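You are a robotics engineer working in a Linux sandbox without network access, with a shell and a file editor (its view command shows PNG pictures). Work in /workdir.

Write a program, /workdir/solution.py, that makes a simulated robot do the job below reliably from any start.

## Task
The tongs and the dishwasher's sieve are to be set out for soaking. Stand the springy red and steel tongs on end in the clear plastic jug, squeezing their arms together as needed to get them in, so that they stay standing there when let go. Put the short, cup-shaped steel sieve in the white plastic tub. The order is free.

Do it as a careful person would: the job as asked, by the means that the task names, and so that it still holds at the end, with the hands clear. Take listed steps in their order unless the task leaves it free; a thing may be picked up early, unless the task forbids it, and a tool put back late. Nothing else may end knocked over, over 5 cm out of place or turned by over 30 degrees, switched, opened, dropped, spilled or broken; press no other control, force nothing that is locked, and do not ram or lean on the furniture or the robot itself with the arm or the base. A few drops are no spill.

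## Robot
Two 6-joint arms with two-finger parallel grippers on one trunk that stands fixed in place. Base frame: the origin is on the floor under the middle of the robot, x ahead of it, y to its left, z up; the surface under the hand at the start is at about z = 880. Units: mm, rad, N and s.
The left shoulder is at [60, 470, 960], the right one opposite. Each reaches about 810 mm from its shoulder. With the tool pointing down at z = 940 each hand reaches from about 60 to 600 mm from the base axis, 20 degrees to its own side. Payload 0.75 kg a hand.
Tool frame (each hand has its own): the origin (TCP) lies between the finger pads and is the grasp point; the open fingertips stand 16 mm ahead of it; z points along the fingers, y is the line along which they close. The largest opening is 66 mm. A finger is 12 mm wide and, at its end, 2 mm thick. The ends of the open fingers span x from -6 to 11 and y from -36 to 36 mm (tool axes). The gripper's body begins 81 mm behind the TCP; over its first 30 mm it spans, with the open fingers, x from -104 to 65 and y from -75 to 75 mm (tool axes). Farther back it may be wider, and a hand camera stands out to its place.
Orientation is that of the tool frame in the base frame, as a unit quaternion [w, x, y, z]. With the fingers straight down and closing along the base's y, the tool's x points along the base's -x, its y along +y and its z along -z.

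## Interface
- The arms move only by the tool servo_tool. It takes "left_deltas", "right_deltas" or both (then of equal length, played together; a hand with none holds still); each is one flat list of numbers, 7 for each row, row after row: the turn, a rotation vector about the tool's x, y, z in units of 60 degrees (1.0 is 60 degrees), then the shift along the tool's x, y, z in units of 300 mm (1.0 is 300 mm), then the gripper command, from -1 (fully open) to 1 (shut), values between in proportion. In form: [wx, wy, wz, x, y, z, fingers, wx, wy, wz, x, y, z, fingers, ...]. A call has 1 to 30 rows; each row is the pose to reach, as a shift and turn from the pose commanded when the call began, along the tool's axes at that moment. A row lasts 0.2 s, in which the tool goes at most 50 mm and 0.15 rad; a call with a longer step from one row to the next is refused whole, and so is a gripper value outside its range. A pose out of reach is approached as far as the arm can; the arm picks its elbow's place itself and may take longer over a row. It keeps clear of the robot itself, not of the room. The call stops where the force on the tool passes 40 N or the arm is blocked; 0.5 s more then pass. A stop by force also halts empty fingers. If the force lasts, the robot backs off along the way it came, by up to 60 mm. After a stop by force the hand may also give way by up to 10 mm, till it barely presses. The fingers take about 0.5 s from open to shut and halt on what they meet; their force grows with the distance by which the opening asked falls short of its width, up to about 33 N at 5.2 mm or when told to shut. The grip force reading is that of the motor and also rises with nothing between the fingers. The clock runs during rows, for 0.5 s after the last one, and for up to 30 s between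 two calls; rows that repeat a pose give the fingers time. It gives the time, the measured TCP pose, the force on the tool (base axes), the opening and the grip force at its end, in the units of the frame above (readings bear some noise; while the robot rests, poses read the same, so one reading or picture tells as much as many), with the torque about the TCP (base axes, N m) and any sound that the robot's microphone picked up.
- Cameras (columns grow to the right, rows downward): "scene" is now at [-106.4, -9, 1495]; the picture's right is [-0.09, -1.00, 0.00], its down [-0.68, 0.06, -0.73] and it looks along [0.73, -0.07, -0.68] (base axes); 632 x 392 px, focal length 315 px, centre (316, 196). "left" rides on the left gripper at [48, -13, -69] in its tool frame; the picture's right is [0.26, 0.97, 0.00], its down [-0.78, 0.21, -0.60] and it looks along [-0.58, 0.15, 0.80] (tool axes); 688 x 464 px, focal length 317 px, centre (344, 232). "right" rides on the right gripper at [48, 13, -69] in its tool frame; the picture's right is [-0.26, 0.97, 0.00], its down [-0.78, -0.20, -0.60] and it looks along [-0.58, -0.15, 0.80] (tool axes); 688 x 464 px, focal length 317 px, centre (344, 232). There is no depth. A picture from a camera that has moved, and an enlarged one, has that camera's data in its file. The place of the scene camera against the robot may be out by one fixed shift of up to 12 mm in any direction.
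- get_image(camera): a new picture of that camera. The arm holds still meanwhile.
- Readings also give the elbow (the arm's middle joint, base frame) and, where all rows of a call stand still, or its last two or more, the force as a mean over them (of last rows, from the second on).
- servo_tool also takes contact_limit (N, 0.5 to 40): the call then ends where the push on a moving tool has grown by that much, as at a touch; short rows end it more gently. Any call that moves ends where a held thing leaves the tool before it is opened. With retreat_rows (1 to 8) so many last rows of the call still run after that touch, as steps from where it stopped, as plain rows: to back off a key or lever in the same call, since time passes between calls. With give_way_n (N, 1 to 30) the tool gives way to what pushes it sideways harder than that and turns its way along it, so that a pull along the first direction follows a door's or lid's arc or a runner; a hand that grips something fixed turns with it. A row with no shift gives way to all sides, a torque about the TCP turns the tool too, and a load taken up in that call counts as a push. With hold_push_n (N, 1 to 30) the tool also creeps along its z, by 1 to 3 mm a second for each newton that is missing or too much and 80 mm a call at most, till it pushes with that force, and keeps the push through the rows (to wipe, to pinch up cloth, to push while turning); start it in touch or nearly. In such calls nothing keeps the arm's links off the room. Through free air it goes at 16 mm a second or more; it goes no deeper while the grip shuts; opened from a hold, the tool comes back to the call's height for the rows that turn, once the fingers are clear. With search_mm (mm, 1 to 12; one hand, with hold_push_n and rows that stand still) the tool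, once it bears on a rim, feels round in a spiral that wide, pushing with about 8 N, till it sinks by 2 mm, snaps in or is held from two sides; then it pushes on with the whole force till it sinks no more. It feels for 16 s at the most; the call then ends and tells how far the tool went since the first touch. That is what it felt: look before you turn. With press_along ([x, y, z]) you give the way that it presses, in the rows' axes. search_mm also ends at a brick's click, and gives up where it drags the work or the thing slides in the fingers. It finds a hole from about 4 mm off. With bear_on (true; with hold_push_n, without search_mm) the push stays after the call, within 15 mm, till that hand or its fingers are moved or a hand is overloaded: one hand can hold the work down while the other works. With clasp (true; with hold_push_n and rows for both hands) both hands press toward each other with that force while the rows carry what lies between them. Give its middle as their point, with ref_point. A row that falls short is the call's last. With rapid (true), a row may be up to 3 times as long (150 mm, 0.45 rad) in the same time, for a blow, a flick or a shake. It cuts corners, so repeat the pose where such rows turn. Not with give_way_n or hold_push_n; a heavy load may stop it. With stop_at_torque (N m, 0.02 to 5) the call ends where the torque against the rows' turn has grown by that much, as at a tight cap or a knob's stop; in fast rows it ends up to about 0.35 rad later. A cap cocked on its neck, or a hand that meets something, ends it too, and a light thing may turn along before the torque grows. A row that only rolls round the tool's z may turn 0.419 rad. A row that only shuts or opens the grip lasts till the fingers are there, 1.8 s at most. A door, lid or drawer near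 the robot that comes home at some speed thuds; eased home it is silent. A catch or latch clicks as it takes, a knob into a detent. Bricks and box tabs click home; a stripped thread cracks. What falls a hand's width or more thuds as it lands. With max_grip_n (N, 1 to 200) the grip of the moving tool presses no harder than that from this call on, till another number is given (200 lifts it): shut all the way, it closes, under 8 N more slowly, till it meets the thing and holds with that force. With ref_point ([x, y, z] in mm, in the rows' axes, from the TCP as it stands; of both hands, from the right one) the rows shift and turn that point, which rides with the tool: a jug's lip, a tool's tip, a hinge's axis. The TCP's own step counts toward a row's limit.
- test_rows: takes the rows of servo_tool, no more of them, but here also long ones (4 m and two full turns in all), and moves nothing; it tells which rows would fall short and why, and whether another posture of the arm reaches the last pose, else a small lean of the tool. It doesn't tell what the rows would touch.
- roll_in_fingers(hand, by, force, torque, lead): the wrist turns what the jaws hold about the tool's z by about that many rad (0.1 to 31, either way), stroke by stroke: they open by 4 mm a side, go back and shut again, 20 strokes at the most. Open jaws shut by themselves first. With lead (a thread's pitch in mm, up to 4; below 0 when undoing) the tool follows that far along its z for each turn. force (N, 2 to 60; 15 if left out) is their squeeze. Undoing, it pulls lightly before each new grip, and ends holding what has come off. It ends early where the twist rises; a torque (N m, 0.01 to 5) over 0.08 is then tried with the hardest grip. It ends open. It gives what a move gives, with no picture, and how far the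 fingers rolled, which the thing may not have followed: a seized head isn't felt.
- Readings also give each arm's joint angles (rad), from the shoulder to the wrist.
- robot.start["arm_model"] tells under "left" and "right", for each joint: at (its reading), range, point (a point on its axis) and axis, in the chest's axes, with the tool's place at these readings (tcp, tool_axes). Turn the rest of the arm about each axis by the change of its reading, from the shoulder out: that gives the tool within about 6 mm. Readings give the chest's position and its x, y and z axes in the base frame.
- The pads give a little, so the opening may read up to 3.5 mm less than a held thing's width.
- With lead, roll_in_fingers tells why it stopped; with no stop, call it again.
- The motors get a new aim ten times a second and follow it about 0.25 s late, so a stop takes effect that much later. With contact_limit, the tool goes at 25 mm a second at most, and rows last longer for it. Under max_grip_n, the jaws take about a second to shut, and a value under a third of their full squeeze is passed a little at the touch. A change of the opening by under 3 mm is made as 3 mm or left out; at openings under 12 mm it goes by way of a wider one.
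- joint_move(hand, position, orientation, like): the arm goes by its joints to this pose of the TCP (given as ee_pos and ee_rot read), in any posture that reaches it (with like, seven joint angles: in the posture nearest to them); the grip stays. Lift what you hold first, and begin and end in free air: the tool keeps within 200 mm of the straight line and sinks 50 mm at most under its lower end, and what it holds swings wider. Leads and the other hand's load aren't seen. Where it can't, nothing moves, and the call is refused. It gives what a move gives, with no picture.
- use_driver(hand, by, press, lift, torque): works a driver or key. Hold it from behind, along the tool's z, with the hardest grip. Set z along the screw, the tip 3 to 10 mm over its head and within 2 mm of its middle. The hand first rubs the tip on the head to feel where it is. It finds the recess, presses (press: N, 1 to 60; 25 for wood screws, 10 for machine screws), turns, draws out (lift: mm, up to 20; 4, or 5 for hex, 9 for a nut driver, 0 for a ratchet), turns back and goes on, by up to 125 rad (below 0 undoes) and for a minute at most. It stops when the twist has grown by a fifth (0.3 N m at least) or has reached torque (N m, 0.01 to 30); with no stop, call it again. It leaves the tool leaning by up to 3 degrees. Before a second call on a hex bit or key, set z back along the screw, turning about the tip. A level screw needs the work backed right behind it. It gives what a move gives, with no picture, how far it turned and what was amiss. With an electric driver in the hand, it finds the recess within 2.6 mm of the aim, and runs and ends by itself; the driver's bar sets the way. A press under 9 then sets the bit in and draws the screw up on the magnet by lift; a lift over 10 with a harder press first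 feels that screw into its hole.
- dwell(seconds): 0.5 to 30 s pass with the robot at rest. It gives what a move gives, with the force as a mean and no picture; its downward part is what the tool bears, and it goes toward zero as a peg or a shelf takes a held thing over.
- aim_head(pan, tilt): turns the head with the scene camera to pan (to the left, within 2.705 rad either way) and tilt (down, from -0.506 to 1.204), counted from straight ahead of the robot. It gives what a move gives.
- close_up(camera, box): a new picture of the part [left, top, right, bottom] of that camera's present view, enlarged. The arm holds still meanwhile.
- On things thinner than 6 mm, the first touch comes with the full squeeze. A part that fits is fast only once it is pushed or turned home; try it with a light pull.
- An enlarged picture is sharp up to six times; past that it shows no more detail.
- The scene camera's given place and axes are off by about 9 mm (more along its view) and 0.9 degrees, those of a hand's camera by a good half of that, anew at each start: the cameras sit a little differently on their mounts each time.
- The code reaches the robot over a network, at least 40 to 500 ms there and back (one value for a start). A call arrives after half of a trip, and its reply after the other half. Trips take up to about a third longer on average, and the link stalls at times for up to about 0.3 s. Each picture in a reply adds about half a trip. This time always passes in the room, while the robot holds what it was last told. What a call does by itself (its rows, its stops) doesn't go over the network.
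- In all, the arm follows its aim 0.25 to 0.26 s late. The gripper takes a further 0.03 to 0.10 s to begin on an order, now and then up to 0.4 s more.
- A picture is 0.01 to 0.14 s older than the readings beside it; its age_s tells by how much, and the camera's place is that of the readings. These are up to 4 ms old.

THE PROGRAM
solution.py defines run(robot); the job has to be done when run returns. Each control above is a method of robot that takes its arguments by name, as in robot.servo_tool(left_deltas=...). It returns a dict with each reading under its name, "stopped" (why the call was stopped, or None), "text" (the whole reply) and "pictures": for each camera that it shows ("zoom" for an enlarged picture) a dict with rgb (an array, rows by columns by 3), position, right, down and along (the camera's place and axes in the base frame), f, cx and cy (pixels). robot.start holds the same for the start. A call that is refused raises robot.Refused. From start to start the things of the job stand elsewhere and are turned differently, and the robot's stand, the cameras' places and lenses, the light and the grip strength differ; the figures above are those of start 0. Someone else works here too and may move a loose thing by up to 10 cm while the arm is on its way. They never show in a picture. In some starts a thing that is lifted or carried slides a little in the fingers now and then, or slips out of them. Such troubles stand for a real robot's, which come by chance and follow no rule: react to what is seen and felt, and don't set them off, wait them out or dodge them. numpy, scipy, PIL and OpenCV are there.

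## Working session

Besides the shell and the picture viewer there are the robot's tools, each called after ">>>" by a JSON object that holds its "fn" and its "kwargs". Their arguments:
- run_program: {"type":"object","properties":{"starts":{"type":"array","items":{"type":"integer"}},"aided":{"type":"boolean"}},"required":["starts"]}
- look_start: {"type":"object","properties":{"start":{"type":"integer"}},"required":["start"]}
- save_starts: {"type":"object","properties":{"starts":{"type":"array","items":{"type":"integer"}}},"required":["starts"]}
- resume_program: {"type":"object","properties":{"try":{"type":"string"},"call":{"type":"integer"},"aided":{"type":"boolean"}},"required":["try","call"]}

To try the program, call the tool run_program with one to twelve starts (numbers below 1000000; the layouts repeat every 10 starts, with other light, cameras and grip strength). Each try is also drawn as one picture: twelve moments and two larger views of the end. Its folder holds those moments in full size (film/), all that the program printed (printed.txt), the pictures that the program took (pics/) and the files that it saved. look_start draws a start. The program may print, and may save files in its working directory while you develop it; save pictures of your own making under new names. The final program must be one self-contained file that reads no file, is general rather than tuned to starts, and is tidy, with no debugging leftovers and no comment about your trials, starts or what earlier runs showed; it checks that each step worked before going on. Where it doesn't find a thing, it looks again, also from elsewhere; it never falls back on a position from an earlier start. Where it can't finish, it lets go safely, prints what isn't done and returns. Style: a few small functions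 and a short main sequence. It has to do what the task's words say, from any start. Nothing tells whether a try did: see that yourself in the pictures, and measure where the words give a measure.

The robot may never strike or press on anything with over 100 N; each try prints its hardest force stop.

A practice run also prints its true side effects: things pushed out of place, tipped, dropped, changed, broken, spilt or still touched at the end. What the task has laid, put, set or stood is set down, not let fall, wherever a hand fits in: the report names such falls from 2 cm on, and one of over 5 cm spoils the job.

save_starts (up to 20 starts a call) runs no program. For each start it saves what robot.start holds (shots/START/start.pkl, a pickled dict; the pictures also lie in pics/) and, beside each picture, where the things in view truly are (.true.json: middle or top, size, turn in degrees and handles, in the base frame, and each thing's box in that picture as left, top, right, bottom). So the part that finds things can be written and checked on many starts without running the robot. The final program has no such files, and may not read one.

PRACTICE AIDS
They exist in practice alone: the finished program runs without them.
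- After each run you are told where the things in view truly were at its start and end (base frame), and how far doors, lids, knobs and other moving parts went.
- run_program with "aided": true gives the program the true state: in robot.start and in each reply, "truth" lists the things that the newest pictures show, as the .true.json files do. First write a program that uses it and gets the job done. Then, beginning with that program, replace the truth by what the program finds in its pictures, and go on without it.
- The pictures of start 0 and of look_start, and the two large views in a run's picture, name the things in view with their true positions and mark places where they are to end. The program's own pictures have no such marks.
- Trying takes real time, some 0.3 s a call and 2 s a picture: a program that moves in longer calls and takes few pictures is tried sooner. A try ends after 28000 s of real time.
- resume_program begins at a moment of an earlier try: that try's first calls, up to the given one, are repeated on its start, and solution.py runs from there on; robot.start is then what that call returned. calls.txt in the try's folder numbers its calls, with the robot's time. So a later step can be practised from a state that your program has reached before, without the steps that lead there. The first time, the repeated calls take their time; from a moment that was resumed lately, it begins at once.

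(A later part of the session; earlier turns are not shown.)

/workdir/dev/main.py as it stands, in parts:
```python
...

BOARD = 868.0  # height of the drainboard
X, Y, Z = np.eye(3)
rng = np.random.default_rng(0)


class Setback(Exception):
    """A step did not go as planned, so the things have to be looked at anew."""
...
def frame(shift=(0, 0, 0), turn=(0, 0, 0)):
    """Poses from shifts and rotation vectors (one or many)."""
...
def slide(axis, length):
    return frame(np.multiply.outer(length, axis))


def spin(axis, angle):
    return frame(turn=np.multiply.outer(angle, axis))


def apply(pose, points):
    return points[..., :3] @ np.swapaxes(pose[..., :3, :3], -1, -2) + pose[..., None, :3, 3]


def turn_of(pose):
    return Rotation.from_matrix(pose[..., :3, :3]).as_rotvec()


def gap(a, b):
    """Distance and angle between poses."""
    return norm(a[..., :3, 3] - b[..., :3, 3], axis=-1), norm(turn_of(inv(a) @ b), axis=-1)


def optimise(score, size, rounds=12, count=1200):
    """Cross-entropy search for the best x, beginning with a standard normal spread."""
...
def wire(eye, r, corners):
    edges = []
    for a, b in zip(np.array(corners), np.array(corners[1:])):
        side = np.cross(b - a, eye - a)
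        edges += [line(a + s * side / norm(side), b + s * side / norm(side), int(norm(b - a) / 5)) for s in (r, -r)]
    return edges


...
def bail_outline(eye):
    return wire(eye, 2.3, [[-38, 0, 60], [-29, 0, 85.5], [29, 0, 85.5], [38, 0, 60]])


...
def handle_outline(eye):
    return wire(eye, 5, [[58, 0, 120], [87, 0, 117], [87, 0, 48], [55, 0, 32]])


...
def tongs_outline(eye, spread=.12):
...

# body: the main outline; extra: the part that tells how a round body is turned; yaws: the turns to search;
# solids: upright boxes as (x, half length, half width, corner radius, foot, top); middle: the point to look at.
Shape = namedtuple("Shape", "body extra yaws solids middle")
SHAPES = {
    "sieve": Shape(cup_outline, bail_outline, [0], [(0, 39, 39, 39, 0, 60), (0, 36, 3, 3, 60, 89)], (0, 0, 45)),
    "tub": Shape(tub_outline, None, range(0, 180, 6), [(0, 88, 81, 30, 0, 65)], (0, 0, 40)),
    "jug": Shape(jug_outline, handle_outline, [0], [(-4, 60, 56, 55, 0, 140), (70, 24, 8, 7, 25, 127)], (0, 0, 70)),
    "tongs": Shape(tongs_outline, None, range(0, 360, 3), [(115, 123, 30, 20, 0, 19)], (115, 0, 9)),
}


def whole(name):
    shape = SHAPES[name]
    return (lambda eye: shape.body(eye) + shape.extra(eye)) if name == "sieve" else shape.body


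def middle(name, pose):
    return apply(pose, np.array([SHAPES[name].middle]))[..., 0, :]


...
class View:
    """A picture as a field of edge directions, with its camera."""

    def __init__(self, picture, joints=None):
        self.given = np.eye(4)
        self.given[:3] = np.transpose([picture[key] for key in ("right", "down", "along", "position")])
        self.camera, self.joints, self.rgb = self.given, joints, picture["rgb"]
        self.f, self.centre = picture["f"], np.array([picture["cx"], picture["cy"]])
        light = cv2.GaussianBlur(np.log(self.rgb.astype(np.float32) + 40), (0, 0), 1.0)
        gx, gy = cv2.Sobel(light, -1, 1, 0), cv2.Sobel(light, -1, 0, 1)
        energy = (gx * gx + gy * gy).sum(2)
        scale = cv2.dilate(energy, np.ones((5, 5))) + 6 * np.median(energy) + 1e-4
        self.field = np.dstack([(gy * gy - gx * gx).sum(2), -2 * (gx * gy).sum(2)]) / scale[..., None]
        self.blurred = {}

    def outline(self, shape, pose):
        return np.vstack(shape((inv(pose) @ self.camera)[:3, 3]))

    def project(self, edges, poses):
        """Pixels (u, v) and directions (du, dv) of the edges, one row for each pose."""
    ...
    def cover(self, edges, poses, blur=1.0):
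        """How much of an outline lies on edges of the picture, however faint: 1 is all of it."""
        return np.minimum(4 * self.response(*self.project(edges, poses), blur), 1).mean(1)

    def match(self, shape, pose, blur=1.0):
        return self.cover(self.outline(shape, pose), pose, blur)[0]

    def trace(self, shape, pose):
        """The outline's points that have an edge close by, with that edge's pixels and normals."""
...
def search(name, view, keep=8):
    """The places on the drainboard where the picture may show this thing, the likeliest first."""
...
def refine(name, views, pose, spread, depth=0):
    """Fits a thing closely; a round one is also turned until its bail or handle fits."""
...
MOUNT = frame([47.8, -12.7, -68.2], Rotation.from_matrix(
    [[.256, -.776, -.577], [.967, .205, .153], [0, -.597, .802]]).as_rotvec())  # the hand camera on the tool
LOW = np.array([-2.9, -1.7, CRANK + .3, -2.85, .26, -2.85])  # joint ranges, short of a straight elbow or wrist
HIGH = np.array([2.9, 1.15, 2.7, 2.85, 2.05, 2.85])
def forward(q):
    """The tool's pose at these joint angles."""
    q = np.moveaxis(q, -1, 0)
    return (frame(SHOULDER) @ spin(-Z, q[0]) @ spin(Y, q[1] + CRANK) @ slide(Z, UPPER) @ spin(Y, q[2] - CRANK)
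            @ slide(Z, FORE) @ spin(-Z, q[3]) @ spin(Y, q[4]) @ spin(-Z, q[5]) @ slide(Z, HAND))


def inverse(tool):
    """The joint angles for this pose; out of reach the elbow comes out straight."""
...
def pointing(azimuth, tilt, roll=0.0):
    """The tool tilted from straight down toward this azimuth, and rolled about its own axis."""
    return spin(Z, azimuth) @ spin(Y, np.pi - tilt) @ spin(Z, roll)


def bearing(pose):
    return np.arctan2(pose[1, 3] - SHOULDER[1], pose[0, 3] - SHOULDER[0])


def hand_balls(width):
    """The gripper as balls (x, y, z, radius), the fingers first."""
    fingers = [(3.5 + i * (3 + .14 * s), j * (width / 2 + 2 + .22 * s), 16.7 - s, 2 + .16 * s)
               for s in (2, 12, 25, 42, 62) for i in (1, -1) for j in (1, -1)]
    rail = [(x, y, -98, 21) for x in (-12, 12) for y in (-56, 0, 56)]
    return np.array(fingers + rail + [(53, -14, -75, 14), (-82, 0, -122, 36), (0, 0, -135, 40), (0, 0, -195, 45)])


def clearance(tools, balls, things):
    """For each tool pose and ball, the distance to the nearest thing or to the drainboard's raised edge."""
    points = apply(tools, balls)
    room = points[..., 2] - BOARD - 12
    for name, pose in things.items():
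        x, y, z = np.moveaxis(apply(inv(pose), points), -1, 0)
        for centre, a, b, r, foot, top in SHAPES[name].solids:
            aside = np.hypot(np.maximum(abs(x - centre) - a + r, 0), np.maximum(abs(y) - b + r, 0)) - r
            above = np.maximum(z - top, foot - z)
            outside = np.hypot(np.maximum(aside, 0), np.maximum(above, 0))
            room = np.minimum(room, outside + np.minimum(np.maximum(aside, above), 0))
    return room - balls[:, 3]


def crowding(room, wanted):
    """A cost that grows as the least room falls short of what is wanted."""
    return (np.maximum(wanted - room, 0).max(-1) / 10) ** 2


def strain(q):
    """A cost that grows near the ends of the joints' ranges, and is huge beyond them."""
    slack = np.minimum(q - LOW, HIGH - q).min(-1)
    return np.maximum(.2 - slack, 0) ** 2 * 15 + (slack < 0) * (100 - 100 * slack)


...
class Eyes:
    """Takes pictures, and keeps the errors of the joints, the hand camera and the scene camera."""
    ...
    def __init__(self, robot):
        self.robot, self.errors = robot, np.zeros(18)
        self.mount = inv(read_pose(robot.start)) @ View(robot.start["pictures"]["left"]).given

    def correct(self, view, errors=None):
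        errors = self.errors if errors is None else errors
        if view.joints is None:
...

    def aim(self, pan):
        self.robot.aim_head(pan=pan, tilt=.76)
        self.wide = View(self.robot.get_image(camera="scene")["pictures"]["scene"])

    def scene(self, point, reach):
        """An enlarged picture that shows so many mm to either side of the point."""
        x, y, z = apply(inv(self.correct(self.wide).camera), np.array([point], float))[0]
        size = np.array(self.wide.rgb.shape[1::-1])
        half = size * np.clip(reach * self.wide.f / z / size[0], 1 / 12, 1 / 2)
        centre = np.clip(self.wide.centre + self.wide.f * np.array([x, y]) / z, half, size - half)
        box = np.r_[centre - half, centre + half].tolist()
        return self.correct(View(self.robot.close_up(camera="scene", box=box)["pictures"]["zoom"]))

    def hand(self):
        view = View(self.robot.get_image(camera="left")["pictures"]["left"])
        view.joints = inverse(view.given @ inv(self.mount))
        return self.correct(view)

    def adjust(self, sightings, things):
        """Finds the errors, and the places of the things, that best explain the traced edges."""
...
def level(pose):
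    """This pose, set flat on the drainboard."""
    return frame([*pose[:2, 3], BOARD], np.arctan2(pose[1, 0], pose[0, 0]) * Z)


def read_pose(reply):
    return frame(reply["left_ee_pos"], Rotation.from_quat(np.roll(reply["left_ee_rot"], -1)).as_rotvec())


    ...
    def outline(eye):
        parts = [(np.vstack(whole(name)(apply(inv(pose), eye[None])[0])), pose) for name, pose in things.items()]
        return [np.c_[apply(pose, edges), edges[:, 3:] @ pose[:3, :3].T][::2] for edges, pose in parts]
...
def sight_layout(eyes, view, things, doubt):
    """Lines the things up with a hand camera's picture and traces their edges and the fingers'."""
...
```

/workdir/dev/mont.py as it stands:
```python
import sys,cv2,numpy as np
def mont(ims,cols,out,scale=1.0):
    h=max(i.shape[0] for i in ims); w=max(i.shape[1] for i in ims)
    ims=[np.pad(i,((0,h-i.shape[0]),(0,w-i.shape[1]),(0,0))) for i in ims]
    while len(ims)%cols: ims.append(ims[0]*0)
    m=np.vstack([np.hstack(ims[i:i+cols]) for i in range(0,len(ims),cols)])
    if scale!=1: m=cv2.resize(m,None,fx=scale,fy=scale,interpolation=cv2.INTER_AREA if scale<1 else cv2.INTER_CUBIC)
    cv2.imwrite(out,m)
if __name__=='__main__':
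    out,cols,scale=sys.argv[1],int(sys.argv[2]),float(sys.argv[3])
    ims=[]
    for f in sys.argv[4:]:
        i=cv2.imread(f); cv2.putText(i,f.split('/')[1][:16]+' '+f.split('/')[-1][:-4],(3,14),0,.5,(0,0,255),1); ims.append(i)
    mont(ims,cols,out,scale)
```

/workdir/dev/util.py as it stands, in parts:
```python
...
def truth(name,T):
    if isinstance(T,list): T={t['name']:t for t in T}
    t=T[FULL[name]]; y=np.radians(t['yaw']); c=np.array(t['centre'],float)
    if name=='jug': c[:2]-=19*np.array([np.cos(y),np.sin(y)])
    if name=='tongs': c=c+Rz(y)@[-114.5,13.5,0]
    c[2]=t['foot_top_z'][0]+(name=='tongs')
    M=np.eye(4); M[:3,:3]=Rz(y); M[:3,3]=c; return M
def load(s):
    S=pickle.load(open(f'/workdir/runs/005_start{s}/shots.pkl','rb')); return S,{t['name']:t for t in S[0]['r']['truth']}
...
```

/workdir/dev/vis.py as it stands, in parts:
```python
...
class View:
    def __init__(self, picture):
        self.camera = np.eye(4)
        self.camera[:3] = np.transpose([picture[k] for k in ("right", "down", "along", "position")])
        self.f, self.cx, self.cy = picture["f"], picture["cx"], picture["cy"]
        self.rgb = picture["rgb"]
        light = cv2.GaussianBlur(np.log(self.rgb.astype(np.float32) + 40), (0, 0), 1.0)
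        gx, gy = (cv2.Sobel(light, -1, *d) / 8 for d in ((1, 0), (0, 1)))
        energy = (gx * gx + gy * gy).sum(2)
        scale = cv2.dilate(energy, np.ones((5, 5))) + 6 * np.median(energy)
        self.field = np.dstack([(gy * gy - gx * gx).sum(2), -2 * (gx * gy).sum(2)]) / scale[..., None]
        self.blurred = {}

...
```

View /workdir/dev/a.png

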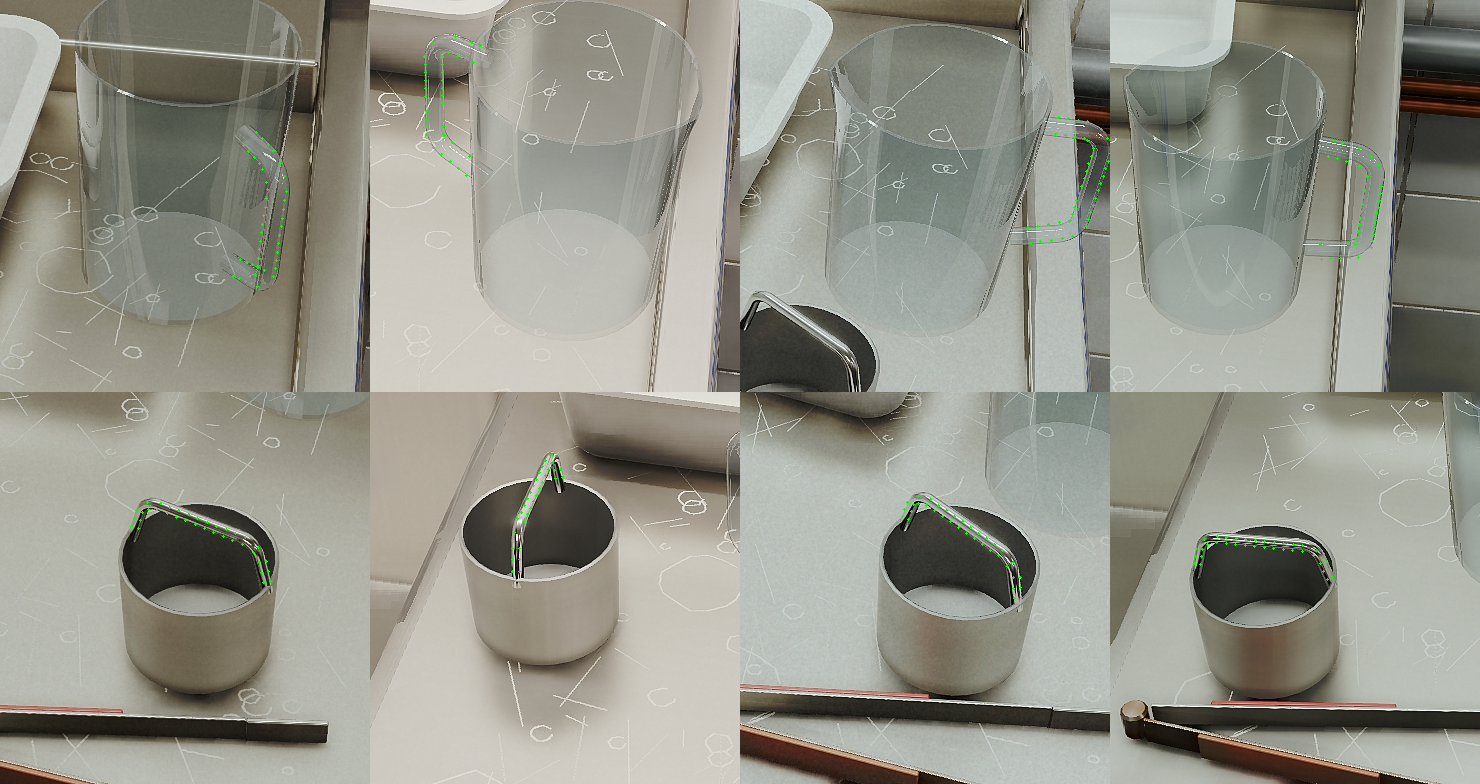

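```bash
cd /workdir/dev; python3 - <<'E'
s=open('main.py').read()
s=s.replace("wire(eye, 2.3, [[-38, 0, 60], [-29, 0, 85.5], [29, 0, 85.5], [38, 0, 60]])","wire(eye, 2.1, [[x, 0, z] for x, z in ((-37.5, 60), (-33.5, 79), (-26, 85), (26, 85), (33.5, 79), (37.5, 60))])")
s=s.replace("wire(eye, 5, [[58, 0, 120], [87, 0, 117], [87, 0, 48], [55, 0, 32]])","wire(eye, 4.5, [[x, 0, z] for x, z in ((58, 120), (78, 119), (87, 109), (86, 54), (79, 45), (58, 40))])")
a=s.index('# body: the main');b=s.index('def whole(')
s=s[:a]+'''# body: the main outline; extra: the part that tells how a round body is turned; yaws: the turns to search;
# middle: the point to look at; solids: upright boxes as (x, half length, half width, corner radius, wall, foot, top).
Shape = namedtuple("Shape", "body extra yaws middle solids")
SHAPES = {
    "sieve": Shape(cup_outline, bail_outline, [0], (0, 0, 45), [(0, 39, 39, 39, 78, 0, 60), (0, 36, 3, 3, 6, 60, 89)]),
    "tub": Shape(tub_outline, None, range(0, 180, 6), (0, 0, 40), [(0, 88, 81, 30, 16, 0, 65)]),
    "jug": Shape(jug_outline, handle_outline, [0], (0, 0, 70), [(-3, 59, 56, 55, 8, 0, 140), (70, 23, 6, 6, 12, 35, 126)]),
    "tongs": Shape(tongs_outline, None, range(0, 360, 3), (115, 0, 9),
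                   [(50, 58, 16, 8, 32, 0, 20), (165, 73, 32, 8, 64, 0, 18)]),
}


'''+s[b:]
s=s.replace('''        return self.cover(self.outline(shape, pose), pose, blur)[0]
''','''        """The cover of the part of the outline that lies within the picture."""
        edges = self.outline(shape, pose)
        pixels = np.vstack(self.project(edges, pose)[:2]).T
        inside = (abs(pixels - self.centre) < self.centre).all(1).mean()
        return self.cover(edges, pose, blur)[0] / max(inside, .4)
''')
a=s.index('def hand_balls(');b=s.index('def strain(')
s=s[:a]+'''def hand_balls(width):
    """The gripper as balls (x, y, z, radius); those of its body include a margin."""
    fingers = [(3.5 + i * (3 + .14 * s), j * (width / 2 + 2 + .22 * s), 16.7 - s, 2 + .16 * s)
               for s in (2, 12, 25, 42, 62) for i in (1, -1) for j in (1, -1)]
    rail = [(x, y, -98, 33) for x in (-12, 12) for y in (-56, 0, 56)]
    return np.array(fingers + rail + [(53, -14, -75, 26), (-82, 0, -122, 48), (0, 0, -135, 52), (0, 0, -195, 57)])


def clearance(tools, balls, things):
    """For each tool pose, the least distance of the balls from the things and the drainboard."""
    points = apply(tools, balls)
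    room = points[..., 2] - BOARD + 3
    for name, pose in things.items():
        x, y, z = np.moveaxis(apply(inv(pose), points), -1, 0)
        for centre, a, b, r, wall, foot, top in SHAPES[name].solids:
            u, v = abs(x - centre) - a + r, abs(y) - b + r
            aside = np.hypot(np.maximum(u, 0), np.maximum(v, 0)) + np.minimum(np.maximum(u, v), 0) - r
            aside, above = abs(aside + wall / 2) - wall / 2, np.maximum(z - top, foot - z)
            outside = np.hypot(np.maximum(aside, 0), np.maximum(above, 0))
            room = np.minimum(room, outside + np.minimum(np.maximum(aside, above), 0))
    return (room - balls[:, 3]).min(-1)


def crowding(room, wanted):
    """A cost that grows as the room falls short of what is wanted."""
    return (np.maximum(wanted - room, 0) / 6) ** 2


'''+s[b:]
open('main.py','w').write(s)
E
cat > part2.py <<'E'


# ---------------------------------------------------------------- moving

class Arm:
    """Moves the left arm to true poses, making up for its joints' offsets, sag and friction."""
    SAG = np.array([0, .012, -.006, 0, .012, 0])
    FRICTION = np.array([.0035, .015, .009, .005, .004, .005])

    def __init__(self, robot, eyes):
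        self.robot, self.eyes, self.reading, self.opening = robot, eyes, robot.start, OPEN
        self.aim = inverse(read_pose(robot.start))

    def joints(self):
        return inverse(read_pose(self.reading)) + self.eyes.errors[:6]

    def pose(self):
        return forward(self.joints())

    def send(self, aims):
        steps = inv(forward(self.aim)) @ forward(aims)
        rows = np.c_[turn_of(steps) / (np.pi / 3), steps[:, :3, 3] / 300, np.full(len(aims), 1 - 2 * self.opening / OPEN)]
        self.reading, self.aim = self.robot.servo_tool(left_deltas=rows.ravel().tolist()), aims[-1]
        if self.reading["stopped"]:
            self.aim = inverse(read_pose(self.reading))
            raise Setback(f"the arm stopped: {self.reading['stopped']}")

    def grip(self, opening):
        self.opening = opening
        self.send(np.array([self.aim] * 4))

    def follow(self, path, pace):
        """Goes along a fine path of joint angles, easing in and out, at up to pace mm a row."""
        lead, aims = self.aim - path[0] + self.eyes.errors[:6], [self.aim]
        least, most = np.minimum(-self.SAG - self.FRICTION, lead), np.maximum(-self.SAG + self.FRICTION, lead)
        for q, step in zip(path[1:], np.diff(path, axis=0)):
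            lead = np.clip(lead + 4 * step, least, most)
            aims.append(q - self.eyes.errors[:6] + lead)
        poses = forward(np.array(aims))
        length, angle = gap(poses[:-1], poses[1:])
        rows = np.r_[0, np.cumsum(np.maximum(length, 400 * angle) / pace + 1e-6)]
        ends = np.linspace(0, rows[-1], int(rows[-1] / 19) + 2)
        for a, b in zip(ends, ends[1:]):
            s = np.linspace(0, 1, int(1.5 * (b - a)) + 3)[1:]
            self.send(np.transpose([np.interp(a + (b - a) * s * s * (3 - 2 * s), rows, q) for q in np.transpose(aims)]))

    def settle(self, goal, within):
        for _ in range(4):
            if gap(self.pose(), goal)[0] > within:
                self.follow(np.linspace(self.joints(), inverse(goal), 20), 10)

    def straight(self, *goals, pace=12, within=np.inf):
        """Moves the tool in straight lines through these poses."""
        poses, s = [self.pose()], np.linspace(0, 1, 41)[1:, None]
        for goal in goals:
            step = inv(poses[-1]) @ goal
            poses += list(poses[-1] @ frame(s * step[:3, 3], s * turn_of(step)))
        self.follow(np.clip(inverse(np.array(poses)), LOW - .1, HIGH + .1), pace)
        self.settle(goals[-1], within)

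    def travel(self, goal, things, load=(), within=np.inf):
        """Goes to this pose by the joints, on a path that is bent clear of the things."""
        start, end, balls = self.joints(), inverse(goal), np.array([*hand_balls(self.opening), *load])

        def path(x, s):
            bends = np.sin(np.outer(s, [np.pi, 2 * np.pi])) * [.2, .08]
            return start + np.outer(s, end - start) + bends @ x.reshape(x.shape[:-1] + (2, 6))

        def score(x):
            s = np.linspace(0, 1, 18)[1:-1]
            q = path(x, s)
            wanted = np.minimum(30, np.minimum(first + 120 * s, last + 120 * (1 - s)))
            return -(crowding(clearance(forward(q), balls, things), wanted) + strain(q)).sum(1) - .1 * (x * x).sum(1)

        first, last = clearance(forward(np.array([start, end])), balls, things)
        bend = max(np.zeros(12), optimise(score, 12, 7, 200), key=lambda x: score(x[None])[0])
        self.follow(path(bend, np.linspace(0, 1, 150)), 28 if len(load) else 40)
        self.settle(goal, within)


# ---------------------------------------------------------------- planning
# A grasp is the tool's pose in the thing's frame; an entry lists the thing's poses from above its vessel down to
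# its floor. Both take free choices x between -1 and 1, and give a cost for straying from the best ones.

def bail_grasp(x):
    across, along, side = 1.25 * x[:, 0], 1.2 * x[:, 1], np.pi * (x[:, 2] > 0)
    grasp = frame([0, 0, 85.5]) @ spin(X, across) @ pointing(0, along, side) @ frame([-3.5, 0, 3])
    return grasp, .3 * across ** 2 + .2 * along ** 2


def tub_entry(x, tub):
    near = 6 + 6 * x[:, 1]
    spots = frame(tub[:3, 3]) @ spin(Z, bearing(tub)) @ slide(-X, near) @ spin(Z, 4 * x[:, 0])
    return spots[:, None] @ slide(Z, [88, 45, FLOOR - 3]), (near / 16) ** 2


def arms_grasp(x):
    along, tilt, side = 72 + 16 * x[:, 0], .3 + .35 * x[:, 1], np.pi * (x[:, 2] > 0)
    grasp = slide(X, along) @ slide(Z, 2 + 5.2 * abs(np.sin(tilt))) @ pointing(0, tilt, side) @ frame([-3.5, 0, -16.7])
    return grasp, .3 * x[:, 0] ** 2 + tilt ** 2


def jug_entry(x, jug):
    s = np.linspace(0, 1, 4)
    lean = np.outer(.33 + .3 * x[:, 1], 1 - s) + np.outer(.2 + .08 * x[:, 2], s)
    spots = frame(jug[:3, 3]) @ spin(Z, bearing(jug) + 1.5 * x[:, :1]) @ frame(np.outer(1 - s, [0, 0, 168]) + np.outer(s, [4, 0, FLOOR]))
    tips_down = pointing(0, lean, .5 * x[:, 3:]) @ spin((X + Z) / np.sqrt(2), np.pi) @ frame([-237, 0, -9])
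    return spots @ tips_down, .2 * (x[:, 1:3] ** 2).sum(1) + x[:, 3] ** 2


# opening: of the fingers, to go round the thing; load: the held thing as balls; held: its outline in the grip.
Job = namedtuple("Job", "name vessel opening grasp entry lift load held")
JOBS = [
    Job("sieve", "tub", 28, bail_grasp, tub_entry, 80,
        np.array([(x, y, 20, 24) for x in (-14, 14) for y in (-14, 14)] + [(0, 0, 45, 42)], float), whole("sieve")),
    Job("tongs", "jug", 54, arms_grasp, jug_entry, 110,
        np.array([(x, 0, 9, 14) for x in range(0, 240, 23)], float), lambda eye: tongs_outline(eye, 0)),
]


def without(things, name):
    return {key: pose for key, pose in things.items() if key != name}


def plan(job, things, hold=None, joints=None):
    """The best grasp (unless the thing is held already) and the tool's poses on the way into the vessel."""
    others, balls = without(things, job.name), hand_balls(job.opening)

    def choose(x):
        grasp, cost = job.grasp(np.tanh(x[:, 4:])) if hold is None else (hold[None], 0)
        entry, more = job.entry(np.tanh(x[:, :4]), things[job.vessel])
        return grasp, entry @ grasp[:, None], cost + more

    def score(x):
        grasp, way, cost = choose(x)
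        tools = np.concatenate([way, way[:, -1:] @ slide(Z, -BACK)], 1)
        if hold is None:
            pick = things[job.name] @ grasp
            tools = np.concatenate([np.stack([pick @ slide(Z, -BACK), pick, slide(Z, job.lift) @ pick], 1), tools], 1)
            cost += crowding(clearance(pick, balls, {job.name: things[job.name]}), 4)
        q = inverse(tools)
        cost += (strain(q) + crowding(clearance(tools, balls, others), 6)).sum(1)
        cost += .1 * (np.diff(q, axis=1) ** 2).sum((1, 2)) + (0 if hold is None else .3 * ((q[:, 0] - joints) ** 2).sum(1))
        return -cost

    best = max((optimise(score, 7 if hold is None else 4, 8, 500) for _ in range(3)), key=lambda x: score(x[None])[0])
    grasp, way, _ = choose(best[None])
    return grasp[0], way[0], -score(best[None])[0]
E
python3 - <<'E'
s=open('/workdir/dev/main.py').read()
s=s.replace('''BOARD = 868.0  # height of the drainboard
''','''BOARD = 868.0  # height of the drainboard
FLOOR = 7.0  # of the jug and the tub, above the drainboard
OPEN, BACK = 66.0, 80.0  # the fingers' widest opening, and how far the hand stands back from a grasp
''')
s=s.replace("    return spin(Z, azimuth) @ spin(Y, np.pi - tilt) @ spin(Z, roll)","    return spin(Z, azimuth) @ spin(Y, np.pi - tilt) @ spin(Z, roll)")
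open('/workdir/dev/main.py','w').write(s+open('/workdir/dev/part2.py').read())
E
rm part2.py
cat > t_p.py <<'E'
from main import *
from util import *
import time
def desc(T):
    z=T[:3,2]; return f"az{np.degrees(np.arctan2(z[1],z[0])):.0f} t{np.degrees(np.arccos(-z[2])):.0f}"
for s in range(10):
    S,T=load(s); things={n:level(truth(n,T)) for n in SHAPES}
    for job in JOBS:
        t0=time.time(); g,way,c=plan(job,things); pick=things[job.name]@g; o=without(things,job.name); b=hand_balls(job.opening)
        print(s,job.name,f'cost {c:.1f}',desc(pick),'->',desc(way[0]),desc(way[-1]),'q',inverse(pick),inverse(way[0]),inverse(way[-1]),'room',clearance(np.array([pick,way[-1]]),b,o),f'{clearance(pick,b,things):.0f} x{pick[0,3]:.0f} {time.time()-t0:.1f}s')
        if job.name=='sieve': things['sieve']=way[-1]@inv(g)
E
OMP_NUM_THREADS=1 python3 t_p.py
```

```text
0 sieve cost 0.5 az-95 t54 -> az-41 t54 az-41 t54 q [0.5 0.4 1.6 1.1 1.  0.9] [0.2 0.8 0.7 0.5 0.8 2.1] [0.2 0.8 0.9 0.7 0.6 1.9] room [48.7  5.9] 5 x442 1.7s
0 tongs cost 0.6 az-90 t7 -> az-2 t100 az-2 t95 q [ 0.7  0.2  1.9  0.1  1.  -0.9] [ 0.8  0.7  0.9 -1.8  0.8 -1.4] [ 0.8  0.8  1.1 -2.   0.9 -1. ] room [ 4.9 15.4] 5 x350 1.5s
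1 sieve cost 0.5 az-101 t66 -> az-52 t66 az-52 t66 q [0.4 0.7 1.3 1.2 1.2 1. ] [0.4 0.9 0.7 0.8 0.7 2. ] [0.4 0.9 0.9 1.1 0.6 1.6] room [14.   5.9] 8 x501 1.1s
1 tongs cost 0.5 az-95 t7 -> az-8 t99 az-8 t94 q [ 0.8  0.6  1.3  0.1  1.2 -0.9] [ 1.1  0.7  0.8 -1.7  1.  -1.5] [ 1.1  0.9  1.  -1.9  1.  -1.2] room [ 4.9 15.8] 5 x394 1.3s
2 sieve cost 0.6 az3 t58 -> az-4 t58 az-4 t58 q [ 0.7  0.3  1.9 -1.4  0.6 -1.4] [ 0.5  0.8  0.7 -0.6  0.8 -2.6] [ 0.5  0.8  0.9 -0.8  0.6 -2.4] room [ 9.4 11.8] 9 x514 0.9s
2 tongs cost 0.5 az-91 t3 -> az3 t102 az3 t98 q [ 0.7  0.2  1.9  0.1  1.  -0.9] [ 1.2  0.4  1.3 -1.9  1.3 -1.3] [ 1.1  0.6  1.5 -1.9  1.3 -0.9] room [ 4.8 10.5] 5 x353 1.0s
3 sieve cost 0.9 az-74 t63 -> az-46 t63 az-46 t63 q [0.6 0.4 1.8 1.7 0.6 0.6] [0.4 0.9 0.6 0.6 0.7 2. ] [0.4 0.9 0.9 0.9 0.5 1.6] room [27.9  5.1] 5 x433 1.2s
3 tongs cost 0.6 az-90 t7 -> az-12 t100 az-12 t94 q [ 0.9  0.4  1.5  0.1  1.1 -0.7] [ 1.1  0.7  0.9 -1.8  0.9 -1.4] [ 1.   0.8  1.  -1.9  0.9 -1.1] room [ 4.9 13. ] 5 x350 1.5s
4 sieve cost 0.4 az-95 t52 -> az-59 t52 az-59 t52 q [0.3 0.4 1.6 1.  1.2 1.5] [0.4 0.8 0.7 0.6 1.  2.5] [0.4 0.8 0.9 0.8 0.7 2.3] room [47.1 15.4] 7 x476 1.2s
4 tongs cost 0.5 az-90 t4 -> az5 t101 az5 t97 q [0.8 0.3 1.7 0.1 1.  2.4] [ 1.2  0.4  1.3 -1.8  1.4  1.8] [ 1.2  0.6  1.5 -1.8  1.4  2.2] room [4.8 6. ] 5 x350 1.5s
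5 sieve cost 1.0 az-49 t61 -> az-42 t61 az-42 t61 q [ 0.3  0.2  2.   1.8  0.5 -1.5] [ 0.4  0.9  0.6  0.5  0.7 -0. ] [ 0.4  0.9  0.9  0.7  0.5 -0.3] room [66.8  5.4] 3 x516 1.2s
5 tongs cost 0.5 az-90 t4 -> az5 t102 az5 t98 q [ 0.7  0.3  1.8  0.1  1.  -0.9] [ 1.2  0.4  1.4 -1.8  1.4 -1.3] [ 1.2  0.6  1.6 -1.9  1.4 -0.9] room [ 4.8 11.9] 5 x350 1.4s
6 sieve cost 0.4 az-111 t55 -> az-54 t55 az-54 t55 q [0.6 0.7 1.2 1.  1.2 1. ] [0.4 0.8 0.7 0.6 0.9 1.9] [0.4 0.8 0.9 0.8 0.7 1.7] room [22.1  6. ] 5 x428 1.0s
6 tongs cost 0.5 az-90 t7 -> az-8 t100 az-8 t95 q [ 0.9  0.4  1.5  0.1  1.1 -0.7] [ 1.1  0.7  0.9 -1.8  1.  -1.4] [ 1.1  0.8  1.1 -1.9  1.  -1.1] room [ 4.9 13.9] 5 x350 1.2s
7 sieve cost 0.5 az-99 t60 -> az-46 t60 az-46 t60 q [0.2 0.6 1.4 1.1 1.3 0.7] [0.3 0.8 0.7 0.7 0.8 1.8] [0.3 0.9 0.9 0.9 0.6 1.5] room [36.1  5.8] 4 x513 1.3s
7 tongs cost 0.5 az-92 t3 -> az6 t101 az6 t98 q [ 0.6  0.3  1.7  0.1  1.1 -1.1] [ 1.1  0.6  1.1 -1.8  1.2 -1.4] [ 1.   0.7  1.3 -1.9  1.3 -1. ] room [ 4.8 13.9] 5 x419 1.6s
8 sieve cost 0.9 az-13 t63 -> az-11 t63 az-11 t63 q [ 1.1  0.5  1.7 -1.5  0.7 -0.9] [ 0.6  0.9  0.6 -0.5  0.7 -2.1] [ 0.6  0.9  0.9 -0.8  0.5 -1.8] room [6.  5.8] 6 x449 1.1s
8 tongs cost 0.6 az-90 t9 -> az-17 t99 az-17 t93 q [ 0.9  0.4  1.6  0.1  1.  -0.7] [ 0.9  0.8  0.7 -1.7  0.6 -1.5] [ 0.9  0.9  0.9 -2.   0.7 -1.1] room [ 4.9 13.9] 5 x350 1.3s
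9 sieve cost 1.1 az-107 t61 -> az-41 t61 az-41 t61 q [ 0.2  0.4  1.8  1.1  1.3 -1.5] [ 0.3  0.9  0.6  0.5  0.7 -0. ] [ 0.3  0.9  0.9  0.8  0.5 -0.3] room [59.2  6.2] 3 x420 1.2s
9 tongs cost 0.5 az-90 t4 -> az6 t101 az6 t97 q [ 0.7  0.3  1.8  0.1  1.  -0.9] [ 1.1  0.4  1.3 -1.8  1.3 -1.3] [ 1.1  0.6  1.5 -1.9  1.3 -0.9] room [ 4.8 13.5] 5 x350 1.3s
```

```bash
cd /workdir/dev; python3 - <<'E'
s=open('main.py').read()
s=s.replace('''        inside = (abs(pixels - self.centre) < self.centre).all(1).mean()''','''        inside = ((pixels > 0) & (pixels < self.size)).all(1).mean()''')
s=s.replace('''        self.camera, self.joints, self.rgb = self.given, joints, picture["rgb"]''','''        self.camera, self.joints, self.size = self.given, None, np.array(picture["rgb"].shape[1::-1])''')
s=s.replace("def __init__(self, picture, joints=None):","def __init__(self, picture):").replace('np.log(self.rgb.astype','np.log(picture["rgb"].astype')
s=s.replace("size = np.array(self.wide.rgb.shape[1::-1])","size = self.wide.size")
s=s.replace('''        self.mount = inv(read_pose(robot.start)) @ View(robot.start["pictures"]["left"]).given
''','''        self.mount = inv(read_pose(robot.start)) @ View(robot.start["pictures"]["left"]).given
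        robot.aim_head(pan=.17, tilt=.76)
        self.wide = View(robot.get_image(camera="scene")["pictures"]["scene"])
''')
a=s.index('    def aim(self, pan)');b=s.index('    def scene(self')
s=s[:a]+s[b:]
s=s.replace('''        return grasp, entry @ grasp[:, None], cost + more

    def score(x):
        grasp, way, cost = choose(x)
''','''        return grasp, entry, cost + more

    def score(x):
        grasp, entry, cost = choose(x)
        way = entry @ grasp[:, None]
''').replace('''    grasp, way, _ = choose(best[None])
    return grasp[0], way[0], -score(best[None])[0]
''','''    if score(best[None])[0] < -60:
        raise Setback(f"the arm has no way to bring the {job.name} into the {job.vessel}")
    grasp, entry, _ = choose(best[None])
    return grasp[0], entry[0]
''').replace("and the tool's poses on the way into the vessel","and the thing's poses on its way into the vessel")
s+='''

# ---------------------------------------------------------------- looking

PARK = frame([300, 430, 1150]) @ pointing(0, 0)
CLOSE = [3, 3, 1, .01, .01, .03]  # how far a thing that nobody moved may be from where it was seen


def viewpoint(point, tilt, roll, things):
    """A tool pose from which the hand camera looks at this point, high above the things."""
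    turn, back = (grid.ravel() for grid in np.meshgrid(np.linspace(-.7, .7, 15), np.arange(280, 450, 20)))
    aim = frame(point)
    tools = aim @ pointing(bearing(aim) + turn, tilt, roll) @ slide([.42, -.13, -.9], back) @ frame(-MOUNT[:3, 3])
    tools[:, 2, 3] = np.maximum(tools[:, 2, 3], BOARD + 200)
    cost = strain(inverse(tools)) + crowding(clearance(tools, hand_balls(OPEN), things), 40) + turn ** 2 + back / 300
    return tools[cost.argmin()]


def overviews(arm, things):
    """Pictures of the whole drainboard: from the head, then from the hand at two places."""
    yield arm.eyes.scene([520, 100, BOARD + 40], 440)
    for y in (230, 40):
        arm.travel(frame([420, y, 1200]) @ pointing(-.7, 0), things)
        yield arm.eyes.hand()


def confirm(eyes, name, pose, depth=2):
    """The picture and the pose of a thing on the drainboard, if it is close to this pose."""
    view = eyes.scene(middle(name, pose), 200)
    pose, quality = refine(name, [view], pose, CLOSE, depth)
    return (view, pose) if quality > SEEN else None


def find(arm, name, things, depth=2):
    """Looks where the thing was, and then all over the drainboard."""
    found = confirm(arm.eyes, name, things.pop(name), depth) if name in things else None
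    for view in () if found else overviews(arm, things):
        for pose, quality in search(name, view)[:3]:
            found = confirm(arm.eyes, name, pose, depth) if view.joints is None else quality > SEEN and (view, pose)
            if found:
                return found
    if not found:
        raise Setback(f"the {name} is nowhere to be seen")
    return found


def survey(arm, things):
    """Finds the things, then views them from the hand in several postures to calibrate."""
    sightings = []
    for name in SHAPES:
        view, things[name] = find(arm, name, things, depth=12)
        sightings.append((view, {name: view.trace(whole(name), things[name])}))
    arm.eyes.adjust(sightings, things)
    for name, tilt, roll, doubt in (("sieve", .25, 0, .06), ("jug", .5, 0, .02), ("tub", .95, 1.5, .02), ("tub", 1.1, 2.8, .02)):
        arm.travel(viewpoint(middle(name, things[name]), tilt, roll, things), things)
        sightings.append(sight_layout(arm.eyes, arm.eyes.hand(), things, doubt))
        arm.eyes.adjust(sightings, things)


# ---------------------------------------------------------------- the job

def pick(arm, job, things):
    """Grips and lifts the thing, and gives the tool's pose in the thing's frame."""
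    grasp, _ = plan(job, things)
    arm.travel(things[job.name] @ grasp @ slide(Z, -BACK), things)
    pose, quality = fit(whole(job.name), [arm.eyes.hand()], things[job.name], [3, 3, 1.5, .005, .005, .04])
    if quality < .5:
        raise Setback(f"the {job.name} is not where it was")
    arm.opening = job.opening
    arm.straight(pose @ grasp @ slide(Z, -30), pose @ grasp, within=1.5)
    arm.grip(0)
    hold = inv(pose) @ arm.pose()
    arm.straight(slide(Z, job.lift) @ arm.pose(), pace=16)
    return hold


def check_hold(arm, job, hold):
    """Measures anew how the thing sits in the fingers."""
    tool = arm.pose()
    pose = tool @ inv(hold)
    views = [arm.eyes.scene(middle(job.name, pose), 230)]
    pose, quality = fit(job.held, views, pose, [4, 2, 4, .06, .08, .06], pivot=tool)
    if quality < .4:
        raise Setback(f"the {job.name} is not in the fingers")
    return inv(pose) @ tool


def place(arm, job, things, hold):
    others = without(things, job.name)
    _, entry = plan(job, things, hold, arm.joints())
    arm.travel(entry[0] @ hold, others, np.c_[apply(inv(hold), job.load), job.load[:, 3]], within=5)
    hold = check_hold(arm, job, hold)
    confirm(arm.eyes, job.vessel, things[job.vessel])
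    arm.straight(*(entry @ hold), within=3)
    things[job.name] = arm.pose() @ inv(hold)
    arm.grip(job.opening)
    arm.straight(arm.pose() @ slide(Z, -BACK), pace=16)


def run(robot):
    arm, things = Arm(robot, Eyes(robot)), {}
    arm.travel(PARK, things)
    survey(arm, things)
    for job in JOBS:
        arm.opening = OPEN
        arm.travel(PARK, things)
        for name in (job.name, job.vessel):
            things[name] = level(find(arm, name, things)[1])
        hold = pick(arm, job, things)
        hold = check_hold(arm, job, hold)
        place(arm, job, things, hold)
    arm.travel(PARK, things)
'''
s=s.replace('''X, Y, Z = np.eye(3)''','''SEEN = .6  # the share of its outline that has to fit for a thing to count as seen
X, Y, Z = np.eye(3)''')
open('main.py','w').write(s)
E
cat > dbg.py <<'E'


# ======== DEBUG ========
import sys as _sys, pickle as _pk, traceback as _tb
np.set_printoptions(precision=1, suppress=True, linewidth=200)
_FULL={'tongs':'serving tongs','jug':'dosing jug','sieve':'tank sieve','tub':'food tub'}
_S=dict(n=0,T={},log=open('log.txt','w'),t=0,views=[])
def _p(*a): print(f"[{_S['t']:.0f}]",*a,file=_S['log'],flush=True)
def _note(r):
    _S['t']=r.get('time',_S['t'])
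    for t in r.get('truth',None) or []:
        if t['name'] in _FULL.values():
            o=_S['T'].get(t['name'])
            if o is None or np.abs(np.subtract(o['centre'],t['centre'])).max()>1.5:
                _p('   truth',t['name'],t['centre'],t.get('yaw'),t.get('tilt'),t.get('foot_top_z')); _S['T'][t['name']]=t
class _R:
    def __init__(s,r): s.r=r; s.start=r.start; s.Refused=r.Refused; s.calls=0
    def __getattr__(s,k):
        f=getattr(s.r,k)
        def g(**kw):
            r=f(**kw); s.calls+=1; _note(r)
            if r.get('stopped'): _p('STOP call',s.calls,r['text'][:600])
            elif k=='servo_tool':
                snd=[l for l in r['text'].split('\n') if 'sound' in l or 'hear' in l]
                if snd: _p('SOUND',s.calls,snd)
            return r
        return g
_vi=View.__init__
def _v(self,pic): _vi(self,pic); self.rgb=pic['rgb']; self.pic=pic
View.__init__=_v
def _draw(view,shape,pose,tag):
    im=view.rgb[...,::-1].copy(); u,v=view.project(view.outline(shape,pose),pose)[:2]
    for a,b in zip(u[0],v[0]):
        if abs(a)<5000 and abs(b)<5000: cv2.circle(im,(int(a),int(b)),1,(0,255,0),-1)
    cv2.putText(im,tag,(5,20),0,.6,(0,0,255),2); _S['n']+=1
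    cv2.imwrite(f"o{_S['n']:02d}_{tag.split()[0]}.jpg",im)
    _S['views'].append(dict(n=_S['n'],tag=tag,pic=view.pic,camera=view.camera,pose=pose))
_fit=fit
def fit(shape,views,pose,*a,**k):
    p,q=_fit(shape,views,pose,*a,**k); who=_sys._getframe(1).f_code.co_name
    if who=='refine': who=_sys._getframe(2).f_code.co_name+'_'+_sys._getframe(1).f_locals['name']
    if not any(w in who for w in ('search','sight_layout','listcomp','genexpr','lambda')):
        d=inv(pose)@p; _p(f"fit#{_S['n']+1}",who,f'q={q:.2f}',[round(float(v.match(shape,p)),2) for v in views] if len(views)>1 else '','moved',p[:3,3]-pose[:3,3],'turn',np.degrees(turn_of(d)),'at',p[:3,3])
        for v in views: _draw(v,shape,p,f'{who} {q:.2f}')
    return p,q
def _wrap(name):
    f=getattr(Arm,name)
    def g(s,*a,**k):
        c=s.robot.calls
        try: return f(s,*a,**k)
        finally:
            r=s.reading; m=''
            if name!='grip':
                goal=a[-1] if name=='straight' else a[0]; m=f"miss {s.pose()[:3,3]-goal[:3,3]} {np.degrees(gap(s.pose(),goal)[1]):.1f}deg"
            _p(name,f'calls {c+1}-{s.robot.calls}',m,'at',s.pose()[:3,3],'w',r['left_width'],'gf',r['left_grip_force'],'F',r['left_force'])
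    setattr(Arm,name,g)
for _n in ('travel','straight','grip'): _wrap(_n)
_adj=Eyes.adjust
def _a(s,si,th): _adj(s,si,th); _p('adjust',np.degrees(s.errors[:6]),s.errors[6:9],s.errors[12:15],{k:len(v[0]) for k,v in si[-1][1].items()})
Eyes.adjust=_a
_run=run
def run(robot):
    _note(robot.start)
    try: _run(_R(robot))
    except Exception as e: _p(_tb.format_exc()); print('EXC',repr(e))
    _pk.dump(_S['views'],open('views.pkl','wb'))
E
cat > build.sh <<'E'
cd /workdir; if [ "$1" = clean ]; then cp dev/main.py solution.py; else cat dev/main.py dev/dbg.py > solution.py; fi; python3 -c "import ast;ast.parse(open('solution.py').read())"
E
sh build.sh
```

```text
(no output)
```

>>> {"fn": "run_program", "kwargs": {"starts": [1], "aided": true}}

```text
start 1: the program ran to its end; ended at 201 s after 66 calls; force stops 0; side effects: dosing jug tipped; dosing jug was pushed out of place; picture: runs/006_start1/film.png
truly, at the start (base frame, mm): serving tongs middle [377.0, 37.0, 877.0], turned -95.0 degrees; dosing jug middle [543.0, -50.0, 938.0], turned -176.0 degrees; tank sieve middle [500.0, 91.0, 912.0], turned -107.0 degrees; food tub middle [704.0, 128.0, 900.0], turned 8.0 degrees; tongs' arm middle [411.0, 35.0, 876.0], turned to -0.0 degrees (shut 0.0, open 15.0)
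truly, at the end (base frame, mm): serving tongs middle [507.0, 89.0, 893.0], turned -64.0 degrees; dosing jug middle [505.0, 16.0, 908.0], turned -155.0 degrees; tank sieve middle [695.0, 127.0, 916.0], turned -64.0 degrees; food tub middle [704.0, 128.0, 900.0], turned 8.0 degrees; spray gun middle [745.0, 397.0, 1162.0], turned to 0.0 degrees (shut -35.0, open 35.0); spray gun trigger middle [745.0, 427.0, 1181.0], turned to -0.0 degrees (shut 0.0, open 7.0)
truly, parts that move: tongs' arm turns from 0 (shut) to 15 (open) degrees: -0 at the start, -0 to 15 on the way, 0 at the end; spray gun turns from -35 (shut) to 35 (open) degrees: 0 at the start, 0 to 0 on the way, 0 at the end; cold tap head turns from 0 (shut) to 90 (open) degrees: 0 at the start, 0 to 0 on the way, 0 at the end; spray gun trigger turns from 0 (shut) to 7 (open) degrees: -0 at the start, -0 to -0 on the way, -0 at the end
```

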